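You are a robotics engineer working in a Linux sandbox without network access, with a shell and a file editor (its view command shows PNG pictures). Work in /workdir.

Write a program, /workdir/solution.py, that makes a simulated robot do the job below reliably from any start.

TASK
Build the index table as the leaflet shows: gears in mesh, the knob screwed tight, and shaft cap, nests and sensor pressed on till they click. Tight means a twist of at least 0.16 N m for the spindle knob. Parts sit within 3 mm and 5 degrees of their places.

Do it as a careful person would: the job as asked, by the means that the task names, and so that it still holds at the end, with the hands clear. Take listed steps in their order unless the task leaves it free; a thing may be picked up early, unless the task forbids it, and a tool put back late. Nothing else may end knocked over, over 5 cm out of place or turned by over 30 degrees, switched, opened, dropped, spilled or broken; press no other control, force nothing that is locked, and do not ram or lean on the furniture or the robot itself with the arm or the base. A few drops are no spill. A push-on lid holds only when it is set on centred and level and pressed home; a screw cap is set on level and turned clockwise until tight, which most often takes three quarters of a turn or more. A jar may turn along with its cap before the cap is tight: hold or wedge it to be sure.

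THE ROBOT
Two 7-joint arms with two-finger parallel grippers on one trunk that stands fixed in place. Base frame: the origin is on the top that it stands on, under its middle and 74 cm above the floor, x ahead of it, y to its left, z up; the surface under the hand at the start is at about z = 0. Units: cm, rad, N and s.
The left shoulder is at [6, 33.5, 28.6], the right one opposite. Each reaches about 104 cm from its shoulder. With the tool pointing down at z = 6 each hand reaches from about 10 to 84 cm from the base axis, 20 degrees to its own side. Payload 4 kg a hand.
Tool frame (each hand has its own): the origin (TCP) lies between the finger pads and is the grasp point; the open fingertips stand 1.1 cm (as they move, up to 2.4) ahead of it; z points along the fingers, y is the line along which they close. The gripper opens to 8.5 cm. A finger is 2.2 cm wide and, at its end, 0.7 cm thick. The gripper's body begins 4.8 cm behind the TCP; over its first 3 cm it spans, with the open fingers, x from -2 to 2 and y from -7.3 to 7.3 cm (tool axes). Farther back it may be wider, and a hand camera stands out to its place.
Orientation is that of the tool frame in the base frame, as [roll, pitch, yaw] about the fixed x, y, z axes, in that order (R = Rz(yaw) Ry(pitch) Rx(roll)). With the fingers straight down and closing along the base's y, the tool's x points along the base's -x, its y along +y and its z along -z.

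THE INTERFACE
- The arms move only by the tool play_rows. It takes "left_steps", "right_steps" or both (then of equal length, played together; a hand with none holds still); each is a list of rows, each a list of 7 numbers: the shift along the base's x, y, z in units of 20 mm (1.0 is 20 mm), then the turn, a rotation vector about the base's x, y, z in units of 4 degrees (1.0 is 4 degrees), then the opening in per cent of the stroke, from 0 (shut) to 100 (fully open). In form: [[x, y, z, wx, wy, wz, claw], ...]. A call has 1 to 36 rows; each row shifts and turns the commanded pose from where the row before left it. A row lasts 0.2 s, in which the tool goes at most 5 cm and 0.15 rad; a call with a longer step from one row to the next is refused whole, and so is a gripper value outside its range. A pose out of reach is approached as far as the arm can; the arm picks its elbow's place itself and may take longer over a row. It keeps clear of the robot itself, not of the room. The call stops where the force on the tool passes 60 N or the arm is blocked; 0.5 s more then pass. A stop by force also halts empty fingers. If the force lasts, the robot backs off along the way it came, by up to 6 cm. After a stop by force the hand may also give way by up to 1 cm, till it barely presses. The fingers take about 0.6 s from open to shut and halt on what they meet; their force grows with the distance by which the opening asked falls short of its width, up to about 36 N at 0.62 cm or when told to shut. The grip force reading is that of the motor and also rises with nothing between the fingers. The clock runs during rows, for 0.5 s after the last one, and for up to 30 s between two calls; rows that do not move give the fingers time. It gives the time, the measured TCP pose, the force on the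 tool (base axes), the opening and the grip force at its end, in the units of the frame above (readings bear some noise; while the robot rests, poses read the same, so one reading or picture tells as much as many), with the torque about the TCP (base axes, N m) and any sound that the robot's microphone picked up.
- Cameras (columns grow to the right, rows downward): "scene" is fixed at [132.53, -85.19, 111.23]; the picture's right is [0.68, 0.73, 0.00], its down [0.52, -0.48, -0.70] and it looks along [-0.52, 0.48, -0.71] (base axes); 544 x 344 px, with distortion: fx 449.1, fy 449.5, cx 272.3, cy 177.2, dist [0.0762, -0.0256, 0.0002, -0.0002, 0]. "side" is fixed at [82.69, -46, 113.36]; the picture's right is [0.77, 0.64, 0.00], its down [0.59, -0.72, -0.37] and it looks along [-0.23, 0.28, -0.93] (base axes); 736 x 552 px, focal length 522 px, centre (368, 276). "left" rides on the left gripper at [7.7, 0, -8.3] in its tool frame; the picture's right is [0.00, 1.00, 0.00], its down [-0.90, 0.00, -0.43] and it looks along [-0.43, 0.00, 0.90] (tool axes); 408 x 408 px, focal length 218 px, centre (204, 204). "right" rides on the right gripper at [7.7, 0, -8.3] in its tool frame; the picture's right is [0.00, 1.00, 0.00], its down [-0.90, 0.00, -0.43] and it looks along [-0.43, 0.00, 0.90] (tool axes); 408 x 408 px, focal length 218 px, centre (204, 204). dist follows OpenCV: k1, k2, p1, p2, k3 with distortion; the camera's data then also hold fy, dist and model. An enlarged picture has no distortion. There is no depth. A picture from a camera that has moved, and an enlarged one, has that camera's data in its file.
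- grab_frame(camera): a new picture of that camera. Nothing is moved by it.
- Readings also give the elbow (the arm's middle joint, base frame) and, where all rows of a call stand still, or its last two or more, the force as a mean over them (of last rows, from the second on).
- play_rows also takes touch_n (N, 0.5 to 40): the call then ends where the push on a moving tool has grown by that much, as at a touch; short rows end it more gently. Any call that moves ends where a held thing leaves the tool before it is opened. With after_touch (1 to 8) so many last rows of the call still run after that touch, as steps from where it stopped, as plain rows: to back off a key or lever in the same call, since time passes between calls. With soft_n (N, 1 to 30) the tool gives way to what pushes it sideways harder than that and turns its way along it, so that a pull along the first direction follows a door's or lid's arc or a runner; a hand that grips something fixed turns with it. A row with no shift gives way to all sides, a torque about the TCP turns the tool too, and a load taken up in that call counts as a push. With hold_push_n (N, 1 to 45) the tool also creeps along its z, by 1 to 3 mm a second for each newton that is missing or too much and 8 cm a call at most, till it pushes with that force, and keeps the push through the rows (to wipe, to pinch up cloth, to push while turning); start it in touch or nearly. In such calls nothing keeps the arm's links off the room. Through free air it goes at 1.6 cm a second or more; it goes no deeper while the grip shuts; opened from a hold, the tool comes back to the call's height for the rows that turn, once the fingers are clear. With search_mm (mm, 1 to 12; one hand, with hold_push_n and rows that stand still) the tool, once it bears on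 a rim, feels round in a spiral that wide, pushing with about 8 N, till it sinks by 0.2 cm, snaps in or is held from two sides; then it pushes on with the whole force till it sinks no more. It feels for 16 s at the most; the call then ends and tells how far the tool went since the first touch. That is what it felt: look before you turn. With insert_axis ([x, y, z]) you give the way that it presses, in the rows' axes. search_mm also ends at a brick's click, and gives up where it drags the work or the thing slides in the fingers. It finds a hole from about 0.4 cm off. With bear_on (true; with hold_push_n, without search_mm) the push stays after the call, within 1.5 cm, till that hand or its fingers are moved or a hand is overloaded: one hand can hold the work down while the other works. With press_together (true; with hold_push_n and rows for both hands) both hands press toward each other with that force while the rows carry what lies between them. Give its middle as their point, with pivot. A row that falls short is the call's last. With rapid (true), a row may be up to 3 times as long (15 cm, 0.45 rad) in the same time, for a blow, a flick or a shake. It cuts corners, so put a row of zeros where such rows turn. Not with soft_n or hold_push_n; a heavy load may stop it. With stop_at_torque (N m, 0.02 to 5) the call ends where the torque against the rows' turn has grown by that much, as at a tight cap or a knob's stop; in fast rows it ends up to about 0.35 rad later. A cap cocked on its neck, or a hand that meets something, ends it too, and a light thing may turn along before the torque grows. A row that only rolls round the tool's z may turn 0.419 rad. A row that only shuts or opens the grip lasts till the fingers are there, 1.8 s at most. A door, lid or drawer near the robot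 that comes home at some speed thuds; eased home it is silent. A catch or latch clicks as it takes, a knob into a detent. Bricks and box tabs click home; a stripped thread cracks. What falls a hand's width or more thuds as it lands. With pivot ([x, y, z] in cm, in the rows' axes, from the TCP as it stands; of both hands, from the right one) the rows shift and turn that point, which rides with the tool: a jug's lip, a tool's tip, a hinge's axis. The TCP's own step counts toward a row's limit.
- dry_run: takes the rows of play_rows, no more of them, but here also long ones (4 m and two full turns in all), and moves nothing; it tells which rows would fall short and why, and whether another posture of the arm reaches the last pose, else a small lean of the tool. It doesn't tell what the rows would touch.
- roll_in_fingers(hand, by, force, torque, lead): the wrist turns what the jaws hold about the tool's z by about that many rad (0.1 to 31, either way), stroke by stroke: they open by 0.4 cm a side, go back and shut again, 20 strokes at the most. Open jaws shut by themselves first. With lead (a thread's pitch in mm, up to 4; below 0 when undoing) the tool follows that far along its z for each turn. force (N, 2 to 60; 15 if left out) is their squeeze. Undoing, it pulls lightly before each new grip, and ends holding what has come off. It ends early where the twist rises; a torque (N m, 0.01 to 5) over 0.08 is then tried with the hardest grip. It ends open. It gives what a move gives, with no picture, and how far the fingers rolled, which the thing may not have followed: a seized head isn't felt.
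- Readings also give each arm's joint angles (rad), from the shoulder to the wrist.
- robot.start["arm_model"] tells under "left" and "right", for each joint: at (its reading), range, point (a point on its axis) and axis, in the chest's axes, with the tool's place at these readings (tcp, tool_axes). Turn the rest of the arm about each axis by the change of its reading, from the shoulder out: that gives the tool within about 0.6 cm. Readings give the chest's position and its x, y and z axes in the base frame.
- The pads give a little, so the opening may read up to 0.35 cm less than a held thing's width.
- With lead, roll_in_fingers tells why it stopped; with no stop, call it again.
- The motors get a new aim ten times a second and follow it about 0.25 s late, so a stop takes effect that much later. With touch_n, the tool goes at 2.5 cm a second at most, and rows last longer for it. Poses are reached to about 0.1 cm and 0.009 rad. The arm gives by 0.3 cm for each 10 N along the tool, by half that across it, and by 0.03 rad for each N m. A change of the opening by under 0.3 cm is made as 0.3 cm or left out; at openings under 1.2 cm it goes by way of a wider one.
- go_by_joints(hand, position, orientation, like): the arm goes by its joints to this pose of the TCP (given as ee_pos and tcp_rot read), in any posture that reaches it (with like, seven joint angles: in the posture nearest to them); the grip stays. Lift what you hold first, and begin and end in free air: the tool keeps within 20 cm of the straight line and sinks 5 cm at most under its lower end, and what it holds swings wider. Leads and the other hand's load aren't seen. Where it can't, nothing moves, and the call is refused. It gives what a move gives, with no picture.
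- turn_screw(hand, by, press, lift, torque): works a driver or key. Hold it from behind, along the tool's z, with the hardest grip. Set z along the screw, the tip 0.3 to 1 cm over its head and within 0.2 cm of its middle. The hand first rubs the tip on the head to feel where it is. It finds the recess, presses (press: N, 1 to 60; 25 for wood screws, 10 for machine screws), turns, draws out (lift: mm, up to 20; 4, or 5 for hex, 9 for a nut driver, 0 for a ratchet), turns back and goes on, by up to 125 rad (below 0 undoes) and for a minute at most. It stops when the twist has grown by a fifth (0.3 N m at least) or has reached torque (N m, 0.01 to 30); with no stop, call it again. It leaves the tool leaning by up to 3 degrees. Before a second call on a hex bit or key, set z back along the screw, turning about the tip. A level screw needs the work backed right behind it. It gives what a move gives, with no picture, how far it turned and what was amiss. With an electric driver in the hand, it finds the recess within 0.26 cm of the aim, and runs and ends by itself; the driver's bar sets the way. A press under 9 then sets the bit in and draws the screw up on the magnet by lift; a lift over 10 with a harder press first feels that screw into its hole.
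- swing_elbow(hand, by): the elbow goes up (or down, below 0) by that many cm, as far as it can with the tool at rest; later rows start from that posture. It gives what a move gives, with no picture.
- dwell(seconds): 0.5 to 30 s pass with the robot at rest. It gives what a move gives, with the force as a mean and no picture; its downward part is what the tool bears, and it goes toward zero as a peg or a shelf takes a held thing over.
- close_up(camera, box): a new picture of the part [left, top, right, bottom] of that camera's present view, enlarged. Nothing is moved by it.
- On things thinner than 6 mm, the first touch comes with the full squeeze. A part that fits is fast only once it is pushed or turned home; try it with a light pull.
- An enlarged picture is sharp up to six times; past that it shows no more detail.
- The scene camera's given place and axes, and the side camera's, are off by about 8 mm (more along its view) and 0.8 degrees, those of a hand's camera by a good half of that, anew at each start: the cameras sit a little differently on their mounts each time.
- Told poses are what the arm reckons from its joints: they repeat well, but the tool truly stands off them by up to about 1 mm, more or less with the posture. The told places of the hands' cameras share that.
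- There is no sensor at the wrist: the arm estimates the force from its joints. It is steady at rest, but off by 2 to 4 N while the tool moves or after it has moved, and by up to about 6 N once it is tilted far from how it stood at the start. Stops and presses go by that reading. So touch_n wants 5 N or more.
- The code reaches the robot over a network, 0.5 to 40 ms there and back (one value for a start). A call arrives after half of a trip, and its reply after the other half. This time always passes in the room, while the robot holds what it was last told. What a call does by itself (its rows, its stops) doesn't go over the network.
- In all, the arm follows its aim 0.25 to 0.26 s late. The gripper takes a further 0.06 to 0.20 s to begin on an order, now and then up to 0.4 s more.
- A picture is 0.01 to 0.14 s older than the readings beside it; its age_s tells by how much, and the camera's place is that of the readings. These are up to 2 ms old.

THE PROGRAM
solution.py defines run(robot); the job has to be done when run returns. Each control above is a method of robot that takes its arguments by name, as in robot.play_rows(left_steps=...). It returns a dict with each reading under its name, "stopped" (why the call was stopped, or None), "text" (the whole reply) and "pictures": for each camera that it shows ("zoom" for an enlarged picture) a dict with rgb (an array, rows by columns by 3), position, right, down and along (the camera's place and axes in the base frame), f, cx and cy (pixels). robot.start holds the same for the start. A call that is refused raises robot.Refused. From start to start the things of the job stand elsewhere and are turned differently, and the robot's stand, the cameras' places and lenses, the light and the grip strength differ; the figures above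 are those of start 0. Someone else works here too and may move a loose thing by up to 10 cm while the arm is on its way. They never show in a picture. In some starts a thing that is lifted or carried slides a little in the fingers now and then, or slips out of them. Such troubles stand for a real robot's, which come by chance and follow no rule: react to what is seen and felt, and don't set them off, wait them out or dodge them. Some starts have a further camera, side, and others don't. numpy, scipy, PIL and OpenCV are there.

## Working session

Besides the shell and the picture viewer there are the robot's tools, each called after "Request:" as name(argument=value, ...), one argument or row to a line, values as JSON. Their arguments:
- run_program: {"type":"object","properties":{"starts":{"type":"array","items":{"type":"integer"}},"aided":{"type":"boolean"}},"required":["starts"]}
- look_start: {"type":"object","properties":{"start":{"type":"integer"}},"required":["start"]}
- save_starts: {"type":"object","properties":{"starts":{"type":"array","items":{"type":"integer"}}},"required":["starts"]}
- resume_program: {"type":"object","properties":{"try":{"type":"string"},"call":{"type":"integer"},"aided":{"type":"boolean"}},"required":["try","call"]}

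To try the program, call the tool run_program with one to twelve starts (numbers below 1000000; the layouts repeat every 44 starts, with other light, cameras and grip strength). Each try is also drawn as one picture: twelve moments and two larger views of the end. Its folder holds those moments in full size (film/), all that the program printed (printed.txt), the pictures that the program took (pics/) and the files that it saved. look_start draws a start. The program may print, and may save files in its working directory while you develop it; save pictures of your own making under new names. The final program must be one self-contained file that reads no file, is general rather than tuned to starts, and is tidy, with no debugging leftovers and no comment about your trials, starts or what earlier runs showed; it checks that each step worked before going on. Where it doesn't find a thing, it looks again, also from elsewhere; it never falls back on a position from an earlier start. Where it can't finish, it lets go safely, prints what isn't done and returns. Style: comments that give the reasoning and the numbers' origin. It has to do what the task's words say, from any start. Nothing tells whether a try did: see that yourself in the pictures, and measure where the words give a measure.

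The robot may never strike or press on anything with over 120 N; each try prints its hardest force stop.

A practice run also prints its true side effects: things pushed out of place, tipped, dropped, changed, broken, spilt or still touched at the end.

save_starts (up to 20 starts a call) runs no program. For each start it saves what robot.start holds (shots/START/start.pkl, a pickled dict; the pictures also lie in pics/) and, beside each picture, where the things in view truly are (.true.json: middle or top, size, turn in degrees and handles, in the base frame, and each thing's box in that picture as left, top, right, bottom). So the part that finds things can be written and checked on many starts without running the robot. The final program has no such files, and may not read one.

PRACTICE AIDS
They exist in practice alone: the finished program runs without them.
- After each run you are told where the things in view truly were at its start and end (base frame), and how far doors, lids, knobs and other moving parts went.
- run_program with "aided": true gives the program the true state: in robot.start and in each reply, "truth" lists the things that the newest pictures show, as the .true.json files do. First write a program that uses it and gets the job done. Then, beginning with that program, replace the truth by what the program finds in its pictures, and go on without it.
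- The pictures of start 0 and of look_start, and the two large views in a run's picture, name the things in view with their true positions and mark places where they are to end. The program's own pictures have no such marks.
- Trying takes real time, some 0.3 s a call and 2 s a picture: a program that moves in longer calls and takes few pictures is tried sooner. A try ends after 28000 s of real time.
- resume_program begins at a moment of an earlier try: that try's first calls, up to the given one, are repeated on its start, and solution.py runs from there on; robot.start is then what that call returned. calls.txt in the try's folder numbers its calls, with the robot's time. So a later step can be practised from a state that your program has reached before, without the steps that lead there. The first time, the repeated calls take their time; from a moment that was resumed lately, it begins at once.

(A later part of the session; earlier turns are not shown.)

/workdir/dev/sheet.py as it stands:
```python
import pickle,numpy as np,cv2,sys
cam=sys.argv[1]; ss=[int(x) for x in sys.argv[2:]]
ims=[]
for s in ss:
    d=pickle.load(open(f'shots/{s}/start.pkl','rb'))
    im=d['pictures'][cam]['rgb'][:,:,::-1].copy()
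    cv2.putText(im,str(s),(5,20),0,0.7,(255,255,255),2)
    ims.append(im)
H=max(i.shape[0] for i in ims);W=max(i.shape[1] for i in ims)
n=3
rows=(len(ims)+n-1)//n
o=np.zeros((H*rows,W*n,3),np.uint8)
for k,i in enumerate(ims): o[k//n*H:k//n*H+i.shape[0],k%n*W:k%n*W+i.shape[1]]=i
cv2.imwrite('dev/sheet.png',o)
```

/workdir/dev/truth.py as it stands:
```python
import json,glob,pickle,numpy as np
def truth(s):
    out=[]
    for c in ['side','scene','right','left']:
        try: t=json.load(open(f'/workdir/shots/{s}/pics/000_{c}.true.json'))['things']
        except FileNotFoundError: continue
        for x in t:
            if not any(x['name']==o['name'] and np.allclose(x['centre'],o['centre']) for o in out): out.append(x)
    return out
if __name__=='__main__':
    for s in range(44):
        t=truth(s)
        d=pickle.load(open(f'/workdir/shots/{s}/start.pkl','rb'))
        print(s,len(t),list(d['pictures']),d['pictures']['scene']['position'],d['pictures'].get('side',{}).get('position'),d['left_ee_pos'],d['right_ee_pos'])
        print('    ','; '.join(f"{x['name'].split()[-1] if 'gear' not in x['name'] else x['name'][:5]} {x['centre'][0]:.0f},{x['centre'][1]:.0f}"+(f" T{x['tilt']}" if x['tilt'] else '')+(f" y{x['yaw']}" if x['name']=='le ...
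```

Request:
run_program(
  starts=[0],
  aided=true,
)

```text
start 0: the program ran to its end; ended at 8 s after 13 calls; force stops 0; side effects: none; picture: runs/004_start0/film.png
truly, at the start (base frame, cm): bearing middle [46.6, 6.5, 0.5], turned 147.0 degrees; large gear middle [99.9, -21.5, 2.6], turned 61.0 degrees; small gear middle [77.9, -16.0, 0.7], turned 22.0 degrees; index disc middle [29.4, 1.5, 1.2], turned 2.0 degrees; collar middle [65.2, -20.8, 0.5], turned -174.0 degrees; shaft cap middle [81.8, -10.0, 0.7], turned 135.0 degrees; spindle knob middle [67.9, 2.1, 1.0], turned 101.0 degrees; position sensor middle [89.1, 3.6, 2.3], turned -167.0 degrees; workpiece nest middle [29.1, -13.1, 0.9], turned 166.0 degrees; workpiece nest middle [48.4, -22.4, 0.9], turned -161.0 degrees; workpiece nest middle [17.8, -9.5, 0.9], turned 101.0 degrees; workpiece nest middle [17.2, 7.6, 0.9], turned -125.0 degrees; leaflet middle [50.7, 24.4, 13.3], turned -5.0 degrees
truly, at the end (base frame, cm): bearing middle [46.6, 6.5, 0.5], turned 147.0 degrees; large gear middle [99.9, -21.5, 2.6], turned 61.0 degrees; small gear middle [77.9, -16.0, 0.7], turned 22.0 degrees; index disc middle [29.4, 1.5, 1.2], turned 2.0 degrees; collar middle [65.2, -20.8, 0.5], turned -174.0 degrees; shaft cap middle [81.8, -10.0, 0.7], turned 135.0 degrees; spindle knob middle [67.9, 2.1, 1.0], turned 101.0 degrees; position sensor middle [89.1, 3.6, 2.3], turned -167.0 degrees; workpiece nest middle [29.1, -13.1, 0.9], turned 166.0 degrees; workpiece nest middle [48.4, -22.4, 0.9], turned -161.0 degrees; workpiece nest middle [17.8, -9.5, 0.9], turned 101.0 degrees; workpiece nest middle [17.2, 7.6, 0.9], turned -125.0 degrees; leaflet middle [50.7, 24.4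, 13.3], turned -5.0 degrees
-1.461, 1.463]
right_wrist_force: [1.2, 2.0, -2.2]
right_ft_torque: [0.34, -0.04, 0.2]
right_finger_gap: 8.51
right_grip_force: 0.0
right_joint angles: [-0.7, 1.478, -1.368, 2.012, -0.543, 0.209, 2.143]
right_elbow: [37.31, -60.8, 33.1]
the left upper arm leant on something, up to 22 N
chest position: [-0.0, -0.01, 28.59]
chest axes: [[1.0, 0.0, -0.0001], [0.0, 1.0, 0.0002], [0.0001, -0.0002, 1.0]]
hardest press of base, trunk or arm so far: 38 N
stops so far: 1
leaf_r (408, 408, 3) {'position': array([47.51, -7.78, 31.99]), 'right': array([ 0.9963, -0.0856, -0.0019]), 'down': array([-0.0467, -0.5242, -0.8503]), 'along': array([ 0.0717,  0.8472, -0.5263]), 'f': 217.5, 'cx': 204.0, 'cy': 204.0, 'age_s': 0.023}
taken
leaf_rz (408, 408, 3) {'position': array([47.51, -7.77, 31.98]), 'right': array([ 0.9964, -0.0855, -0.0018]), 'down': array([-0.0465, -0.5242, -0.8503]), 'along': array([ 0.0717,  0.8472, -0.5263]), 'f': 286.2, 'cx': 202.7, 'cy': 209.3, 'age_s': 0.04}
leaf_r00 (408, 408, 3) {'position': array([47.51, -7.77, 31.98]), 'right': array([ 0.9964, -0.0854, -0.0018]), 'down': array([-0.0464, -0.5242, -0.8503]), 'along': array([ 0.0717,  0.8473, -0.5263]), 'f': 806.6, 'cx': 534.1, 'cy': 367.2, 'age_s': 0.033}
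leaf_r10 (408, 408, 3) {'position': array([47.51, -7.77, 31.98]), 'right': array([ 0.9964, -0.0854, -0.0017]), 'down': array([-0.0464, -0.5242, -0.8503]), 'along': array([ 0.0717,  0.8473, -0.5263]), 'f': 806.6, 'cx': 534.1, 'cy': 33.4, 'age_s': 0.016}
leaf_r01 (408, 408, 3) {'position': array([47.51, -7.77, 31.98]), 'right': array([ 0.9964, -0.0854, -0.0017]), 'down': array([-0.0464, -0.5242, -0.8503]), 'along': array([ 0.0716,  0.8473, -0.5262]), 'f': 806.6, 'cx': 200.3, 'cy': 367.2, 'age_s': 0.043}
leaf_r11 (408, 408, 3) {'position': array([47.51, -7.77, 31.98]), 'right': array([ 0.9964, -0.0854, -0.0017]), 'down': array([-0.0463, -0.5242, -0.8504]), 'along': array([ 0.0716,  0.8473, -0.5262]), 'f': 806.6, 'cx': 200.3, 'cy': 33.4, 'age_s': 0.016}
leaf_r02 (408, 408, 3) {'position': array([47.51, -7.77, 31.98]), 'right': array([ 0.9964, -0.0854, -0.0017]), 'down': array([-0.0463, -0.5242, -0.8504]), 'along': array([ 0.0716,  0.8473, -0.5262]), 'f': 806.6, 'cx': -133.5, 'cy': 367.2, 'age_s': 0.043}
leaf_r12 (408, 408, 3) {'position': array([47.51, -7.77, 31.97]), 'right': array([ 0.9964, -0.0853, -0.0017]), 'down': array([-0.0463, -0.5242, -0.8504]), 'along': array([ 0.0716,  0.8473, -0.5262]), 'f': 806.6, 'cx': -133.5, 'cy': 33.4, 'age_s': 0.026}
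```

```bash
cd /workdir; ls runs runs/004_start0 runs/004_start0/pics; cat runs/004_start0/calls.txt; head -c 3500 runs/004_start0/printed.txt; cd runs/004_start0; python3 -c "
import cv2,numpy as np
o=np.vstack([np.hstack([cv2.imread(f'leaf_r{j}{i}.png') for i in range(3)]) for j in range(2)])
cv2.imwrite('/workdir/dev/a.png',o)"
```

```text
runs:
004_start0

runs/004_start0:
base_side.png
calls.txt
film
film.png
leaf_r.png
leaf_r00.png
leaf_r01.png
leaf_r02.png
leaf_r10.png
leaf_r11.png
leaf_r12.png
leaf_rz.png
leaf_scene.png
leaf_side.png
pics
printed.txt
solution.py

runs/004_start0/pics:
000_left.json
000_left.png
000_right.json
000_right.png
000_scene.json
000_scene.png
000_side.json
000_side.png
001_zoom.json
001_zoom.png
003_zoom.json
003_zoom.png
004_zoom.json
004_zoom.png
007_right.json
007_right.png
008_zoom.json
008_zoom.png
009_zoom.json
009_zoom.png
010_zoom.json
010_zoom.png
011_zoom.json
011_zoom.png
012_zoom.json
012_zoom.png
013_zoom.json
013_zoom.png
014_zoom.json
014_zoom.png
1 0.1 s close_up
2 2.8 s play_rows
3 2.9 s close_up
4 2.9 s close_up
5 7.5 s go_by_joints
6 7.6 s grab_frame
7 7.6 s close_up
8 7.7 s close_up
9 7.7 s close_up
10 7.8 s close_up
11 7.8 s close_up
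12 7.9 s close_up
13 8.0 s close_up
['Refused', 'start']
leaf_scene (346, 544, 3) {'position': array([132.53, -85.19, 111.23]), 'right': array([0.6811, 0.7322, 0.    ]), 'down': array([ 0.5204, -0.484 , -0.7036]), 'along': array([-0.5152,  0.4792, -0.7106]), 'f': 1117.8, 'cx': 98.4, 'cy': 350.9, 'age_s': 0.061}
2.49 times; it has an f, cx and cy of its own
time: 2.8
left_ee_pos: [25.79, 34.47, 42.07]
left_tcp_rot: [3.14, -0.004, -3.141]
left_wrist_force: [0.0, -1.5, 0.8]
left_ft_torque: [0.27, -0.18, 0.02]
left_finger_gap: 8.51
left_grip_force: 0.1
left_joint angles: [0.342, -0.293, 0.265, 1.726, 0.077, 1.703, 3.065]
left_elbow: [-5.2, 37.6, 68.89]
right_ee_pos: [35.12, -13.45, 38.43]
right_tcp_rot: [3.142, -0.003, 3.138]
right_wrist_force: [-0.8, 0.5, -0.1]
right_ft_torque: [-0.1, -0.13, -0.01]
right_finger_gap: 8.51
right_grip_force: 0.0
right_joint angles: [0.188, 0.112, -0.452, 1.504, 0.045, 1.539, 2.499]
right_elbow: [10.41, -32.81, 70.39]
left joints allow a turn about the tool's z of: [0.0, -6.283]
the left upper arm leant on something, up to 39 N
chest position: [-0.0, -0.01, 28.59]
chest axes: [[1.0, 0.0, -0.0001], [0.0, 1.0, 0.0003], [0.0001, -0.0003, 1.0]]
hardest press of base, trunk or arm so far: 38 N
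stops so far: 1
stopped in row 10 (left hand): the arm was blocked (upper arm on something outside); the commanded pose is now the measured one
[]
leaf_side (552, 736, 3) {'position': array([ 82.69, -46.  , 113.36]), 'right': array([0.7692, 0.639 , 0.    ]), 'down': array([ 0.5947, -0.716 , -0.3656]), 'along': array([-0.2336,  0.2812, -0.9308]), 'f': 1373.3, 'cx': 95.9, 'cy': 633.5, 'age_s': 0.08}
base_side (552, 736, 3) {'position': array([ 82.69, -46.  , 113.36]), 'right': array([0.7692, 0.639 , 0.    ]), 'down': array([ 0.5947, -0.716 , -0.3656]), 'along': array([-0.2336,  0.2812, -0.9308]), 'f': 2403.3, 'cx': 266.8, 'cy': 349.6, 'age_s': 0.094}
[48.13785798 -0.4039313  23.36965406] [-3.14159265 -1.45989889  1.48401484]
time: 7.5
left_ee_pos: [25.8, 34.5, 42.02]
left_tcp_rot: [3.14, -0.004, 3.14]
left_wrist_force: [-0.4, -1.3, 1.0]
left_ft_torque: [0.29, -0.22, 0.0]
left_finger_gap: 8.51
left_grip_force: 0.0
left_joint angles: [0.342, -0.295, 0.265, 1.728, 0.079, 1.702, 3.065]
left_elbow: [-5.2, 37.6, 68.89]
right_ee_pos: [48.14, -0.43, 23.41]
right_tcp_rot: [-3.119, -1.461, 1.463]
right_wrist_force: [1.2, 2.0, -2.2]
right_ft_torque: [0.34, -0.04, 0.2]
right_finger_gap: 8.51
right_grip_force: 0.0
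right_joint angles: [-0.7, 1.478, -1.368, 2.012, -0.543, 0.209, 2.143]
right_elbow: [37.31, -60.8, 33.1]
the left upper arm leant on something, up to 22 N
chest position: [-0.0, -0.01, 28.59]
chest axes: [[1.0, 0.0, -0.0001], [0.0, 1.0, 0.0002], [0.0001, -0.0002, 1.0]]
hardest press of base, trunk or arm so far: 38 N
stops so far: 1
leaf_r (408, 408, 3) {'position': array([47.51, -7.78, 31.99]), 'right': array([ 0.9963, -0.0856, -0.0019]), 'down': array([-0.0467, -0.5242, -0.8503]), 'along': array([ 0.0717,  0.8472, -0.5263]), 'f': 217.5, 'cx': 204.0, 'cy': 204.0, 'age_s': 0.023}
taken
leaf_rz (408, 408, 3) {'position': array([47.51, -7.77, 31.98]), 'right': array([ 0.9964, -0.0855, -0.0018]), 'down': array([-0.0465, -0.5242, -0.8503]), 'along': array([ 0.0717,  0.8472, -0.5263]), 'f': 286.2, 'cx': 202.7, 'cy': 209.3, 'age_s': 0.04}
leaf_r00 (408, 408, 3) {'position': array([47.51, -7.77, 31.98]), 'right': array([ 0.9964, -0.0854, -0.0018]), 'down': array([-0.0464, -0.5242, -0.8503]), 'along': array([ 0.0717,  0.8473, -0.5263]), 'f': 806.6, 'cx': 534.1, 'cy': 367.2,
```

View /workdir/dev/a.png

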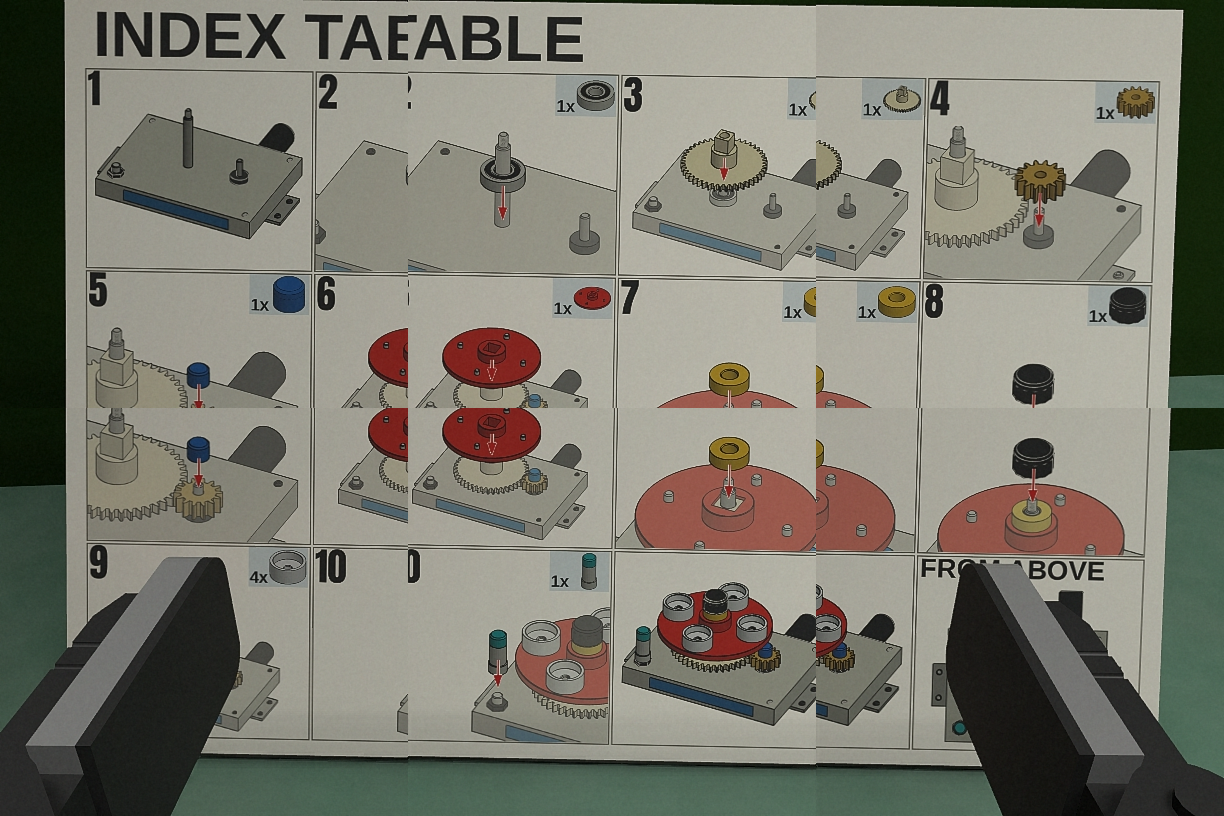

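View /workdir/runs/004_start0/film.png

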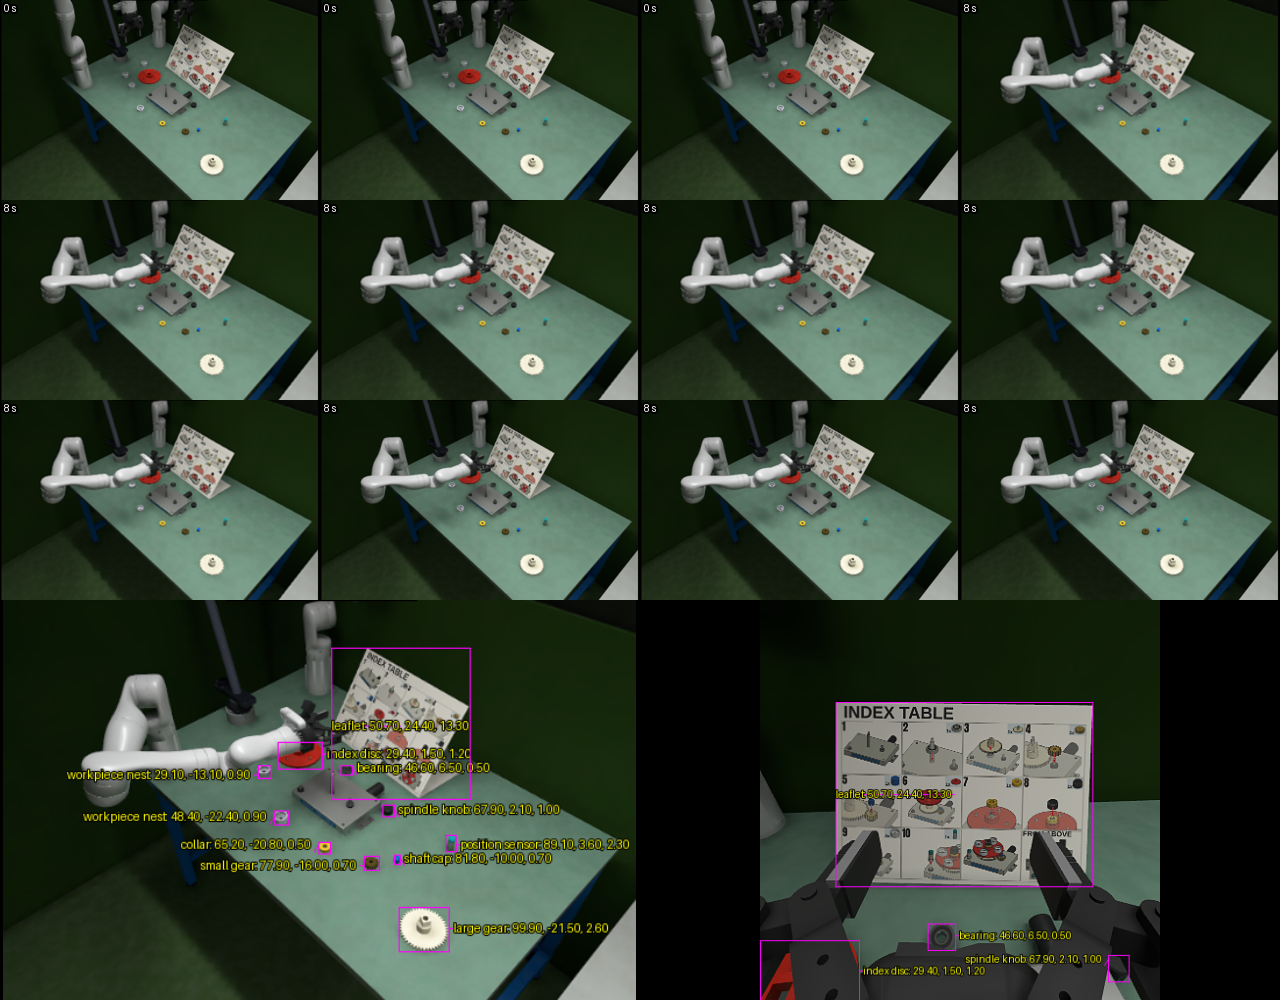

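```bash
cd /workdir; cat > dev/lib0.py <<'E'
import numpy as np, cv2, pickle, time
from scipy.spatial.transform import Rotation as Rot
def down(yaw,tilt=0.0):
    # tool pointing down; yaw = direction in which the camera looks
    return Rot.from_euler('z',yaw).as_matrix()@Rot.from_euler('y',-tilt).as_matrix()@np.diag([-1.,1,-1])
class A:
    def __init__(s,robot,h):
        s.r=robot;s.h=h;s.st=robot.start;s.g=100;s.log=[]
    @property
    def p(s): return np.array(s.st[s.h+'_ee_pos'])
    @property
    def R(s): return Rot.from_euler('xyz',s.st[s.h+'_tcp_rot']).as_matrix()
    @property
    def q(s): return np.array(s.st[s.h+'_joint angles'])
    @property
    def F(s): return np.array(s.st[s.h+'_wrist_force'])
    def rows(s,rows,**k):
        s.st=s.r.play_rows(**{s.h+'_steps':[[float(x) for x in r] for r in rows]},**k); return s.st
    def move(s,p=None,R=None,g=None,v=4.0,**k):
        if g is not None: s.g=g
        d=np.zeros(3) if p is None else np.array(p)-s.p
        w=np.zeros(3) if R is None else Rot.from_matrix(R@s.R.T).as_rotvec()
        n=int(max(1,np.ceil(np.linalg.norm(d)/v),np.ceil(np.linalg.norm(w)/0.14)))
        row=list(d/n/2)+list(np.degrees(w)/n/4)+[s.g]
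        while n>0:
            s.rows([row]*min(n,36),**k); n-=36
            if s.st['stopped']: print('STOP',s.st['stopped']);break
        return s.st
    def joints(s,p,R,like=None):
        k={} if like is None else dict(like=[float(x) for x in like])
        s.st=s.r.go_by_joints(hand=s.h,position=[float(x) for x in p],orientation=[float(x) for x in Rot.from_matrix(R).as_euler('xyz')],**k); return s.st
    def pic(s,name=None):
        r=s.r.grab_frame(camera=s.h); P=r['pictures'][s.h]; s.last=r
        if name: s.keep(name,P)
        return P
    def keep(s,name,P):
        P=dict(P);P['tcp']=s.p;P['R']=s.R;P['q']=s.q;P['gap']=s.st[s.h+'_finger_gap']
        cv2.imwrite(name+'.png',P['rgb'][:,:,::-1]); pickle.dump(P,open(name+'.pkl','wb'))
    def zoom(s,X,rad,name=None):
        C=np.array([[0,1,0],[-0.9026,0,-0.4304],[-0.4304,0,0.9026]])
        c=C@(s.R.T@(np.array(X)-s.p)-[7.7,0,-8.3])
        u=204+217.5*c[:2]/c[2]; h=max(34,217.5*rad/c[2]); u=np.clip(u,h,408-h)
        r=s.r.close_up(camera=s.h,box=[int(round(x)) for x in (u[0]-h,u[1]-h,u[0]+h,u[1]+h)]); s.last=r
        P=r['pictures']['zoom']
        if name: s.keep(name,P)
        return P
    def show(s,t=''):
        h=s.h;st=s.st
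        print(t,'t',st['time'],'p',st[h+'_ee_pos'],'r',st[h+'_tcp_rot'],'F',st[h+'_wrist_force'],'T',st[h+'_ft_torque'],'gap',st[h+'_finger_gap'],st[h+'_grip_force'],'q',st[h+'_joint angles'],'el',st[h+'_elbow'],st['stopped'])
E
cat > dev/e.py <<'E'
def run(robot):
    a=A(robot,'right')
    t0=time.time()
    B=np.array([50.,-7,6])
    k=0
    for yaw in [0,0.8,1.57,0,-0.8,-1.57,-2.4]:
        a.move([B[0],B[1],18],down(yaw)); a.show('v')
        a.pic(f'b{k}'); a.zoom([52,-7,4],14,f'bz{k}'); a.zoom([50.5,-7,8],5,f'bs{k}');k+=1
    print(a.last['text'],a.last.get('truth'))
    a.move([B[0],B[1],18],down(0))
    for n,X,rad in [('bearing',[46.6,6.5,.5],2.5),('disc',[29.4,1.5,1.2],8.5),('nest',[48.4,-22.4,.9],3),('collar',[65.2,-20.8,.5],2.5),('knob',[67.9,2.1,1],2.5),('small',[77.9,-16,.7],2.6),('cap',[81.8,-10,.7],1.5)]:
        p=np.array([min(X[0],72),X[1],14])
        a.move(p,down(0)); 
        p[2]=7; a.move(p); a.show(n)
        a.pic(n); a.zoom(X,rad,n+'_z')
        p[2]=14; a.move(p)
    print('real',time.time()-t0)
E
cat dev/lib0.py dev/e.py > solution.py
```

```text
(no output)
```

Request:
run_program(
  starts=[0],
  aided=true,
)

```text
start 0: the program ran to its end; ended at 49 s after 64 calls; force stops 0; side effects: none; picture: runs/005_start0/film.png
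truly, at the start (base frame, cm): bearing middle [46.6, 6.5, 0.5], turned 147.0 degrees; large gear middle [99.9, -21.5, 2.6], turned 61.0 degrees; small gear middle [77.9, -16.0, 0.7], turned 22.0 degrees; index disc middle [29.4, 1.5, 1.2], turned 2.0 degrees; collar middle [65.2, -20.8, 0.5], turned -174.0 degrees; shaft cap middle [81.8, -10.0, 0.7], turned 135.0 degrees; spindle knob middle [67.9, 2.1, 1.0], turned 101.0 degrees; position sensor middle [89.1, 3.6, 2.3], turned -167.0 degrees; workpiece nest middle [29.1, -13.1, 0.9], turned 166.0 degrees; workpiece nest middle [48.4, -22.4, 0.9], turned -161.0 degrees; workpiece nest middle [17.8, -9.5, 0.9], turned 101.0 degrees; workpiece nest middle [17.2, 7.6, 0.9], turned -125.0 degrees; leaflet middle [50.7, 24.4, 13.3], turned -5.0 degrees
truly, at the end (base frame, cm): bearing middle [46.6, 6.5, 0.5], turned 147.0 degrees; large gear middle [99.9, -21.5, 2.6], turned 61.0 degrees; small gear middle [77.9, -16.0, 0.7], turned 22.0 degrees; index disc middle [29.4, 1.5, 1.2], turned 2.0 degrees; collar middle [65.2, -20.8, 0.5], turned -174.0 degrees; shaft cap middle [81.8, -10.0, 0.7], turned 135.0 degrees; spindle knob middle [67.9, 2.1, 1.0], turned 101.0 degrees; position sensor middle [89.1, 3.6, 2.3], turned -167.0 degrees; workpiece nest middle [29.1, -13.1, 0.9], turned 166.0 degrees; workpiece nest middle [48.4, -22.4, 0.9], turned -161.0 degrees; workpiece nest middle [17.8, -9.5, 0.9], turned 101.0 degrees; workpiece nest middle [17.2, 7.6, 0.9], turned -125.0 degrees; leaflet middle [50.7, 24.4, 13.3], turned -5.0 degrees
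 'yaw': -174.0, 'tilt': 0, 'foot_top_z': [0.0, 1.1]}, {'name': 'shaft cap', 'centre': [81.8, -10.0, 0.7], 'size': [1.8, 1.8, 1.4], 'yaw': 135.0, 'tilt': 0, 'foot_top_z': [0.0, 1.4]}, {'name': 'spindle knob', 'centre': [67.9, 2.1, 1.0], 'size': [3.2, 3.2, 1.9], 'yaw': 101.0, 'tilt': 0, 'foot_top_z': [0.0, 1.9]}, {'name': 'position sensor', 'centre': [89.1, 3.6, 2.3], 'size': [2.0, 2.0, 4.6], 'yaw': -167.0, 'tilt': 0, 'foot_top_z': [0.0, 4.6]}, {'name': 'workpiece nest', 'centre': [29.1, -13.1, 0.9], 'size': [4.0, 4.0, 1.8], 'yaw': 166.0, 'tilt': 0, 'foot_top_z': [0.0, 1.8]}, {'name': 'workpiece nest', 'centre': [48.4, -22.4, 0.9], 'size': [4.0, 4.0, 1.8], 'yaw': -161.0, 'tilt': 0, 'foot_top_z': [0.0, 1.8]}, {'name': 'workpiece nest', 'centre': [17.8, -9.5, 0.9], 'size': [4.0, 4.0, 1.8], 'yaw': 101.0, 'tilt': 0, 'foot_top_z': [0.0, 1.8]}, {'name': 'workpiece nest', 'centre': [17.2, 7.6, 0.9], 'size': [4.0, 4.0, 1.8], 'yaw': -125.0, 'tilt': 0, 'foot_top_z': [0.0, 1.8]}, {'name': 'leaflet', 'centre': [50.7, 24.4, 13.3], 'size': [42.0, 19.3, 26.5], 'yaw': -5.0, 'tilt': 0, 'foot_top_z': [0.0, 26.5]}]
bearing t 21.6 p [46.58, 6.46, 7.03] r [-3.138, 0.003, 3.142] F [0.4, 0.0, -0.4] T [-0.02, 0.1, 0.06] gap 8.51 0.0 q [0.227, 1.353, -1.485, 1.34, 1.342, 1.543, 1.587] el [46.1, -24.91, 38.29] None
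disc t 25.4 p [29.43, 1.56, 6.93] r [-3.14, -0.002, 3.142] F [0.2, 0.1, 0.8] T [-0.06, 0.0, 0.01] gap 8.51 0.0 q [0.222, 1.29, -1.543, 1.899, 1.309, 1.456, 1.038] el [45.5, -25.3, 40.91] None
nest t 31.1 p [48.4, -22.45, 7.02] r [3.14, -0.002, 3.14] F [-1.3, 1.1, -0.3] T [-0.02, 0.02, 0.07] gap 8.51 0.1 q [-0.478, 1.421, -1.672, 1.834, 1.398, 1.628, 1.773] el [42.29, -53.2, 35.49] None
collar t 35.5 p [65.29, -20.8, 7.05] r [3.14, -0.002, 3.14] F [0.7, 0.2, 0.2] T [-0.02, 0.14, -0.03] gap 8.51 0.1 q [-0.269, 1.449, -1.621, 1.155, 1.475, 1.667, 2.246] el [45.89, -45.19, 34.4] None
knob t 41.0 p [67.79, 2.18, 6.94] r [-3.141, -0.002, 3.14] F [0.6, 1.1, 0.0] T [-0.14, 0.15, -0.01] gap 8.51 0.1 q [0.354, 1.447, -1.508, 0.415, 1.461, 1.662, 2.372] el [45.5, -19.62, 34.49] None
small t 44.5 p [72.12, -15.98, 7.02] r [-3.14, 0.004, -3.142] F [0.5, 0.3, -1.2] T [0.04, 0.04, 0.07] gap 8.51 0.0 q [-0.031, 1.45, -1.58, 0.7, 1.503, 1.667, 2.47] el [47.6, -35.51, 34.31] None
cap t 47.6 p [72.11, -10.02, 6.98] r [-3.141, 0.0, 3.142] F [0.2, -1.2, 1.1] T [0.24, -0.01, 0.14] gap 8.51 0.1 q [0.117, 1.45, -1.557, 0.543, 1.496, 1.667, 2.48] el [47.49, -29.3, 34.31] None
real 63.951744556427
```

```bash
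cd /workdir; cat > dev/tile.py <<'E'
import cv2,numpy as np,sys
n=int(sys.argv[1]); fs=sys.argv[2:]
ims=[]
for f in fs:
    im=cv2.imread(f)
    if im is None: continue
    cv2.putText(im,f.split('/')[-1][:-4],(3,14),0,0.45,(255,255,255),1)
    ims.append(im)
H=max(i.shape[0] for i in ims);W=max(i.shape[1] for i in ims)
rows=(len(ims)+n-1)//n
o=np.zeros((H*rows,W*n,3),np.uint8)
for k,i in enumerate(ims): o[k//n*H:k//n*H+i.shape[0],k%n*W:k%n*W+i.shape[1]]=i
cv2.imwrite('/workdir/dev/a.png',o)
E
d=$(ls -d runs/*|tail -1); python3 dev/tile.py 4 $d/b0.png $d/bz0.png $d/bz2.png $d/bz5.png $d/bs0.png $d/bs2.png $d/bs5.png $d/bs6.png $d/{bearing,disc,nest,collar,knob,small,cap}_z.png $d/nest.png
```

```text
(no output)
```

View /workdir/dev/a.png

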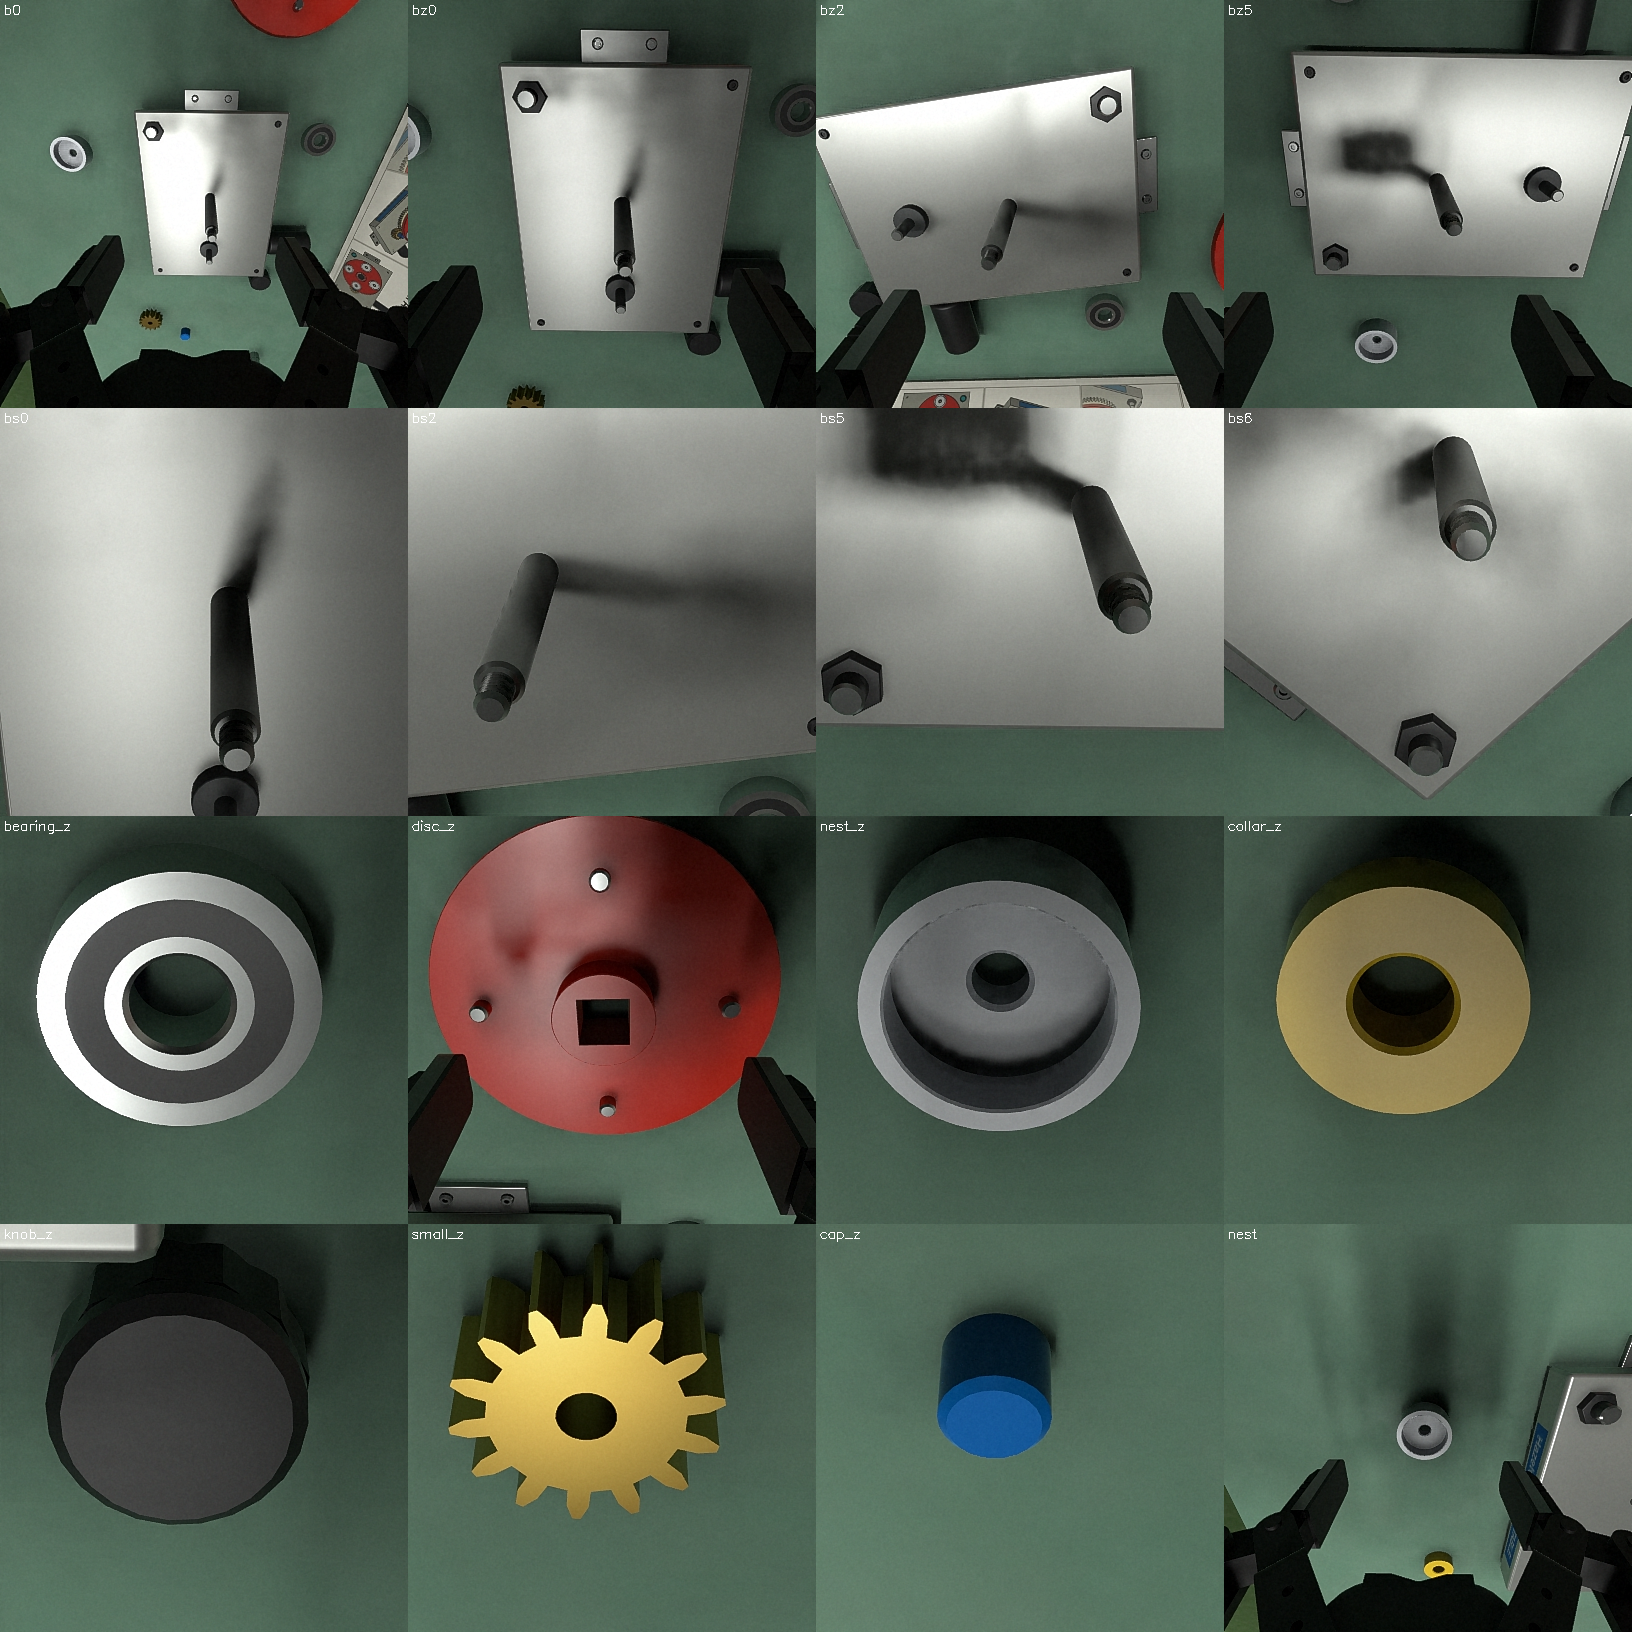

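```bash
cd /workdir; head -8 runs/005_start0/printed.txt | cut -c1-260; python3 - <<'E'
import sys; sys.path.insert(0,'dev')
from truth import *
for s in range(44):
    t=truth(s); L=[x for x in t if x['name']=='leaflet'][0]
    a=np.radians(L['yaw']); R=np.array([[np.cos(a),-np.sin(a)],[np.sin(a),np.cos(a)]])
    o=R.T@(-np.array(L['centre'][:2]))
    sh=np.array([[6,33.5],[6,-33.5]])
    d=[(x['name'].split()[-1],np.linalg.norm(sh-np.array(x['centre'][:2]),axis=1).round()) for x in t if x['name']!='leaflet']
    hard=[(n,list(map(int,v))) for n,v in d if not any(27<k<71 for k in v)]
    print(s,L['yaw'],o.round(),set(x['foot_top_z'][0] for x in t),hard)
import collections
S=collections.defaultdict(set)
for s in range(44):
    for x in truth(s): S[x['name']].add(tuple(x['size']))
print(S)
E
python3 dev/sheet.py scene 18 19 22 28 33 36 38 40 16 17 25 39
```

```text
v t 2.0 p [49.98, -6.96, 18.0] r [-3.142, -0.007, 3.138] F [-0.3, -0.5, -1.0] T [-0.02, -0.12, 0.06] gap 8.51 0.0 q [0.295, 0.63, -0.398, 1.452, 0.253, 1.117, 2.402] el [29.69, -26.4, 62.69] None
v t 3.9 p [49.92, -7.11, 17.95] r [-3.142, 0.003, -2.335] F [-0.6, 1.0, 0.7] T [-0.04, 0.01, 0.04] gap 8.51 0.1 q [0.145, 0.682, -0.668, 1.463, 0.443, 1.147, 3.063] el [32.0, -29.89, 61.5] None
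v t 6.1 p [49.8, -6.95, 18.02] r [-3.136, 0.007, -1.726] F [0.2, 0.6, -0.6] T [-0.18, 0.0, 0.05] gap 8.51 0.1 q [-0.003, 1.461, -2.047, 1.463, 1.511, 2.049, 3.06] el [47.81, -34.59, 33.82] None
v t 9.1 p [49.98, -7.03, 18.1] r [-3.141, -0.003, -3.14] F [-1.0, 0.8, -0.2] T [-0.13, -0.01, 0.02] gap 8.51 0.1 q [-0.093, 1.164, -1.606, 1.438, 1.168, 1.655, 1.773] el [44.1, -37.7, 45.81] None
v t 11.0 p [50.02, -6.92, 17.86] r [-3.142, 0.002, 2.34] F [-1.2, 0.4, -0.7] T [-0.13, -0.25, 0.19] gap 8.51 0.0 q [-0.091, 1.096, -1.501, 1.442, 1.093, 1.567, 1.007] el [42.89, -37.49, 48.4] None
v t 12.9 p [50.03, -6.96, 18.03] r [3.141, 0.0, 1.571] F [1.2, 0.3, -1.5] T [-0.02, 0.34, 0.06] gap 8.51 0.2 q [-0.084, 1.007, -1.367, 1.44, 0.983, 1.47, 0.305] el [41.01, -37.0, 51.59] None
v t 14.8 p [50.0, -7.04, 17.99] r [3.14, 0.002, 0.74] F [0.4, -0.2, 0.1] T [0.1, 0.17, -0.01] gap 8.51 0.2 q [-0.056, 0.916, -1.211, 1.442, 0.86, 1.374, -0.447] el [38.9, -35.8, 54.7] None
3.67 times; it has an f, cx and cy of its own [{'name': 'bearing', 'centre': [46.6, 6.5, 0.5], 'size': [3.6, 3.6, 1.0], 'yaw': 147.0, 'tilt': 0, 'foot_top_z': [0.0, 1.0]}, {'name': 'large gear', 'centre': [99.9, -21.5, 2.6], 'size': [11.5, 11.5, 5.1], 'yaw': 6
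0 -5.0 [-48. -29.] {0.0} [('gear', [109, 95]), ('gear', [87, 74]), ('cap', [87, 79]), ('sensor', [88, 91])]
1 -90.0 [ 21. -62.] {0.0} [('nest', [12, 71]), ('nest', [22, 89])]
2 -141.0 [ 41. -37.] {0.0} [('nest', [27, 75])]
3 -89.0 [ 11. -62.] {0.0} [('nest', [25, 80]), ('nest', [16, 83])]
4 3.0 [-68. -18.] {0.0} [('bearing', [82, 72]), ('gear', [80, 80]), ('collar', [96, 86])]
5 -92.0 [ 14. -55.] {0.0} [('nest', [21, 86])]
6 5.0 [-49. -20.] {0.0} [('gear', [95, 99]), ('gear', [77, 75]), ('collar', [72, 76]), ('cap', [106, 94]), ('sensor', [80, 84])]
7 -136.0 [ 40. -37.] {0.0} [('nest', [24, 76])]
8 -90.0 [ 20. -60.] {0.0} [('nest', [19, 75])]
9 -91.0 [ 17. -60.] {0.0} [('sensor', [76, 27]), ('nest', [13, 71])]
10 -5.0 [-55. -31.] {0.0} [('gear', [91, 88]), ('gear', [80, 72]), ('cap', [94, 80]), ('sensor', [79, 85])]
11 1.0 [-45. -24.] {0.0} [('bearing', [95, 73]), ('gear', [84, 82]), ('collar', [86, 78]), ('sensor', [95, 92])]
12 -90.0 [ 25. -60.] {0.0} [('nest', [9, 75]), ('nest', [20, 85])]
13 -90.0 [ 13. -55.] {0.0} [('nest', [17, 77]), ('nest', [16, 82])]
14 -91.0 [ 18. -59.] {0.0} [('nest', [10, 74]), ('nest', [17, 82])]
15 -2.0 [-55. -27.] {0.0} [('gear', [101, 90]), ('gear', [76, 76]), ('cap', [81, 76])]
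16 -133.0 [ 34. -41.] {0.0} [('nest', [21, 77])]
17 -135.0 [ 24. -42.] {0.0} [('nest', [24, 72])]
18 -44.0 [-47. -37.] {0.0} []
19 -47.0 [-44. -39.] {0.0} [('knob', [88, 27])]
20 -128.0 [ 33. -43.] {0.0} [('nest', [27, 78])]
21 -134.0 [ 42. -40.] {0.0} []
22 -49.0 [-34. -43.] {0.0} [('collar', [75, 22])]
23 -92.0 [ 27. -55.] {0.0} [('nest', [15, 82]), ('nest', [21, 86])]
24 -3.0 [-56. -30.] {0.0} [('bearing', [78, 76]), ('gear', [94, 90]), ('cap', [78, 85])]
25 -93.0 [  8. -51.] {0.0} [('disc', [16, 71])]
26 -86.0 [ 11. -61.] {0.0} [('nest', [14, 78])]
27 2.0 [-52. -25.] {0.0} [('bearing', [84, 74]), ('gear', [98, 92]), ('gear', [75, 80])]
28 -37.0 [-45. -34.] {0.0} [('bearing', [76, 17])]
29 -131.0 [ 33. -44.] {0.0} [('nest', [25, 79])]
30 -44.0 [-43. -39.] {0.0} [('collar', [76, 24])]
31 -96.0 [ 31. -57.] {0.0} [('nest', [25, 92]), ('nest', [13, 71])]
32 -90.0 [ 12. -56.] {0.0} [('nest', [14, 72])]
33 -92.0 [-23. -51.] {0.0} [('gear', [91, 24]), ('collar', [76, 24]), ('cap', [83, 24])]
34 -96.0 [ 26. -52.] {0.0} [('disc', [22, 76]), ('nest', [21, 88])]
35 -87.0 [ 28. -60.] {0.0} [('nest', [20, 83])]
36 -45.0 [-41. -40.] {0.0} [('collar', [71, 19])]
37 -131.0 [ 37. -41.] {0.0} []
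38 -91.0 [-27. -57.] {0.0} [('cap', [73, 8]), ('knob', [88, 26])]
39 -93.0 [ 17. -49.] {0.0} [('disc', [19, 75]), ('nest', [24, 89])]
40 -91.0 [-28. -55.] {0.0} [('gear', [85, 23]), ('collar', [93, 27])]
41 -48.0 [-34. -43.] {0.0} []
42 -130.0 [ 30. -43.] {0.0} []
43 -136.0 [ 44. -39.] {0.0} []
defaultdict(<class 'set'>, {'bearing': {(3.6, 3.6, 1.0)}, 'large gear': {(11.5, 11.5, 5.1)}, 'small gear': {(4.0, 3.9, 1.4)}, 'index disc': {(14.9, 14.9, 2.3)}, 'collar': {(3.2, 3.2, 1.0)}, 'shaft cap': {(1.8, 1.8, 1.4)}, 'spindle knob': {(3.2, 3.2, 1.9)}, 'position sensor': {(2.0, 2.0, 4.6)}, 'workpiece nest': {(4.0, 4.0, 1.8)}, 'leaflet': {(42.0, 19.3, 26.5)}})
```

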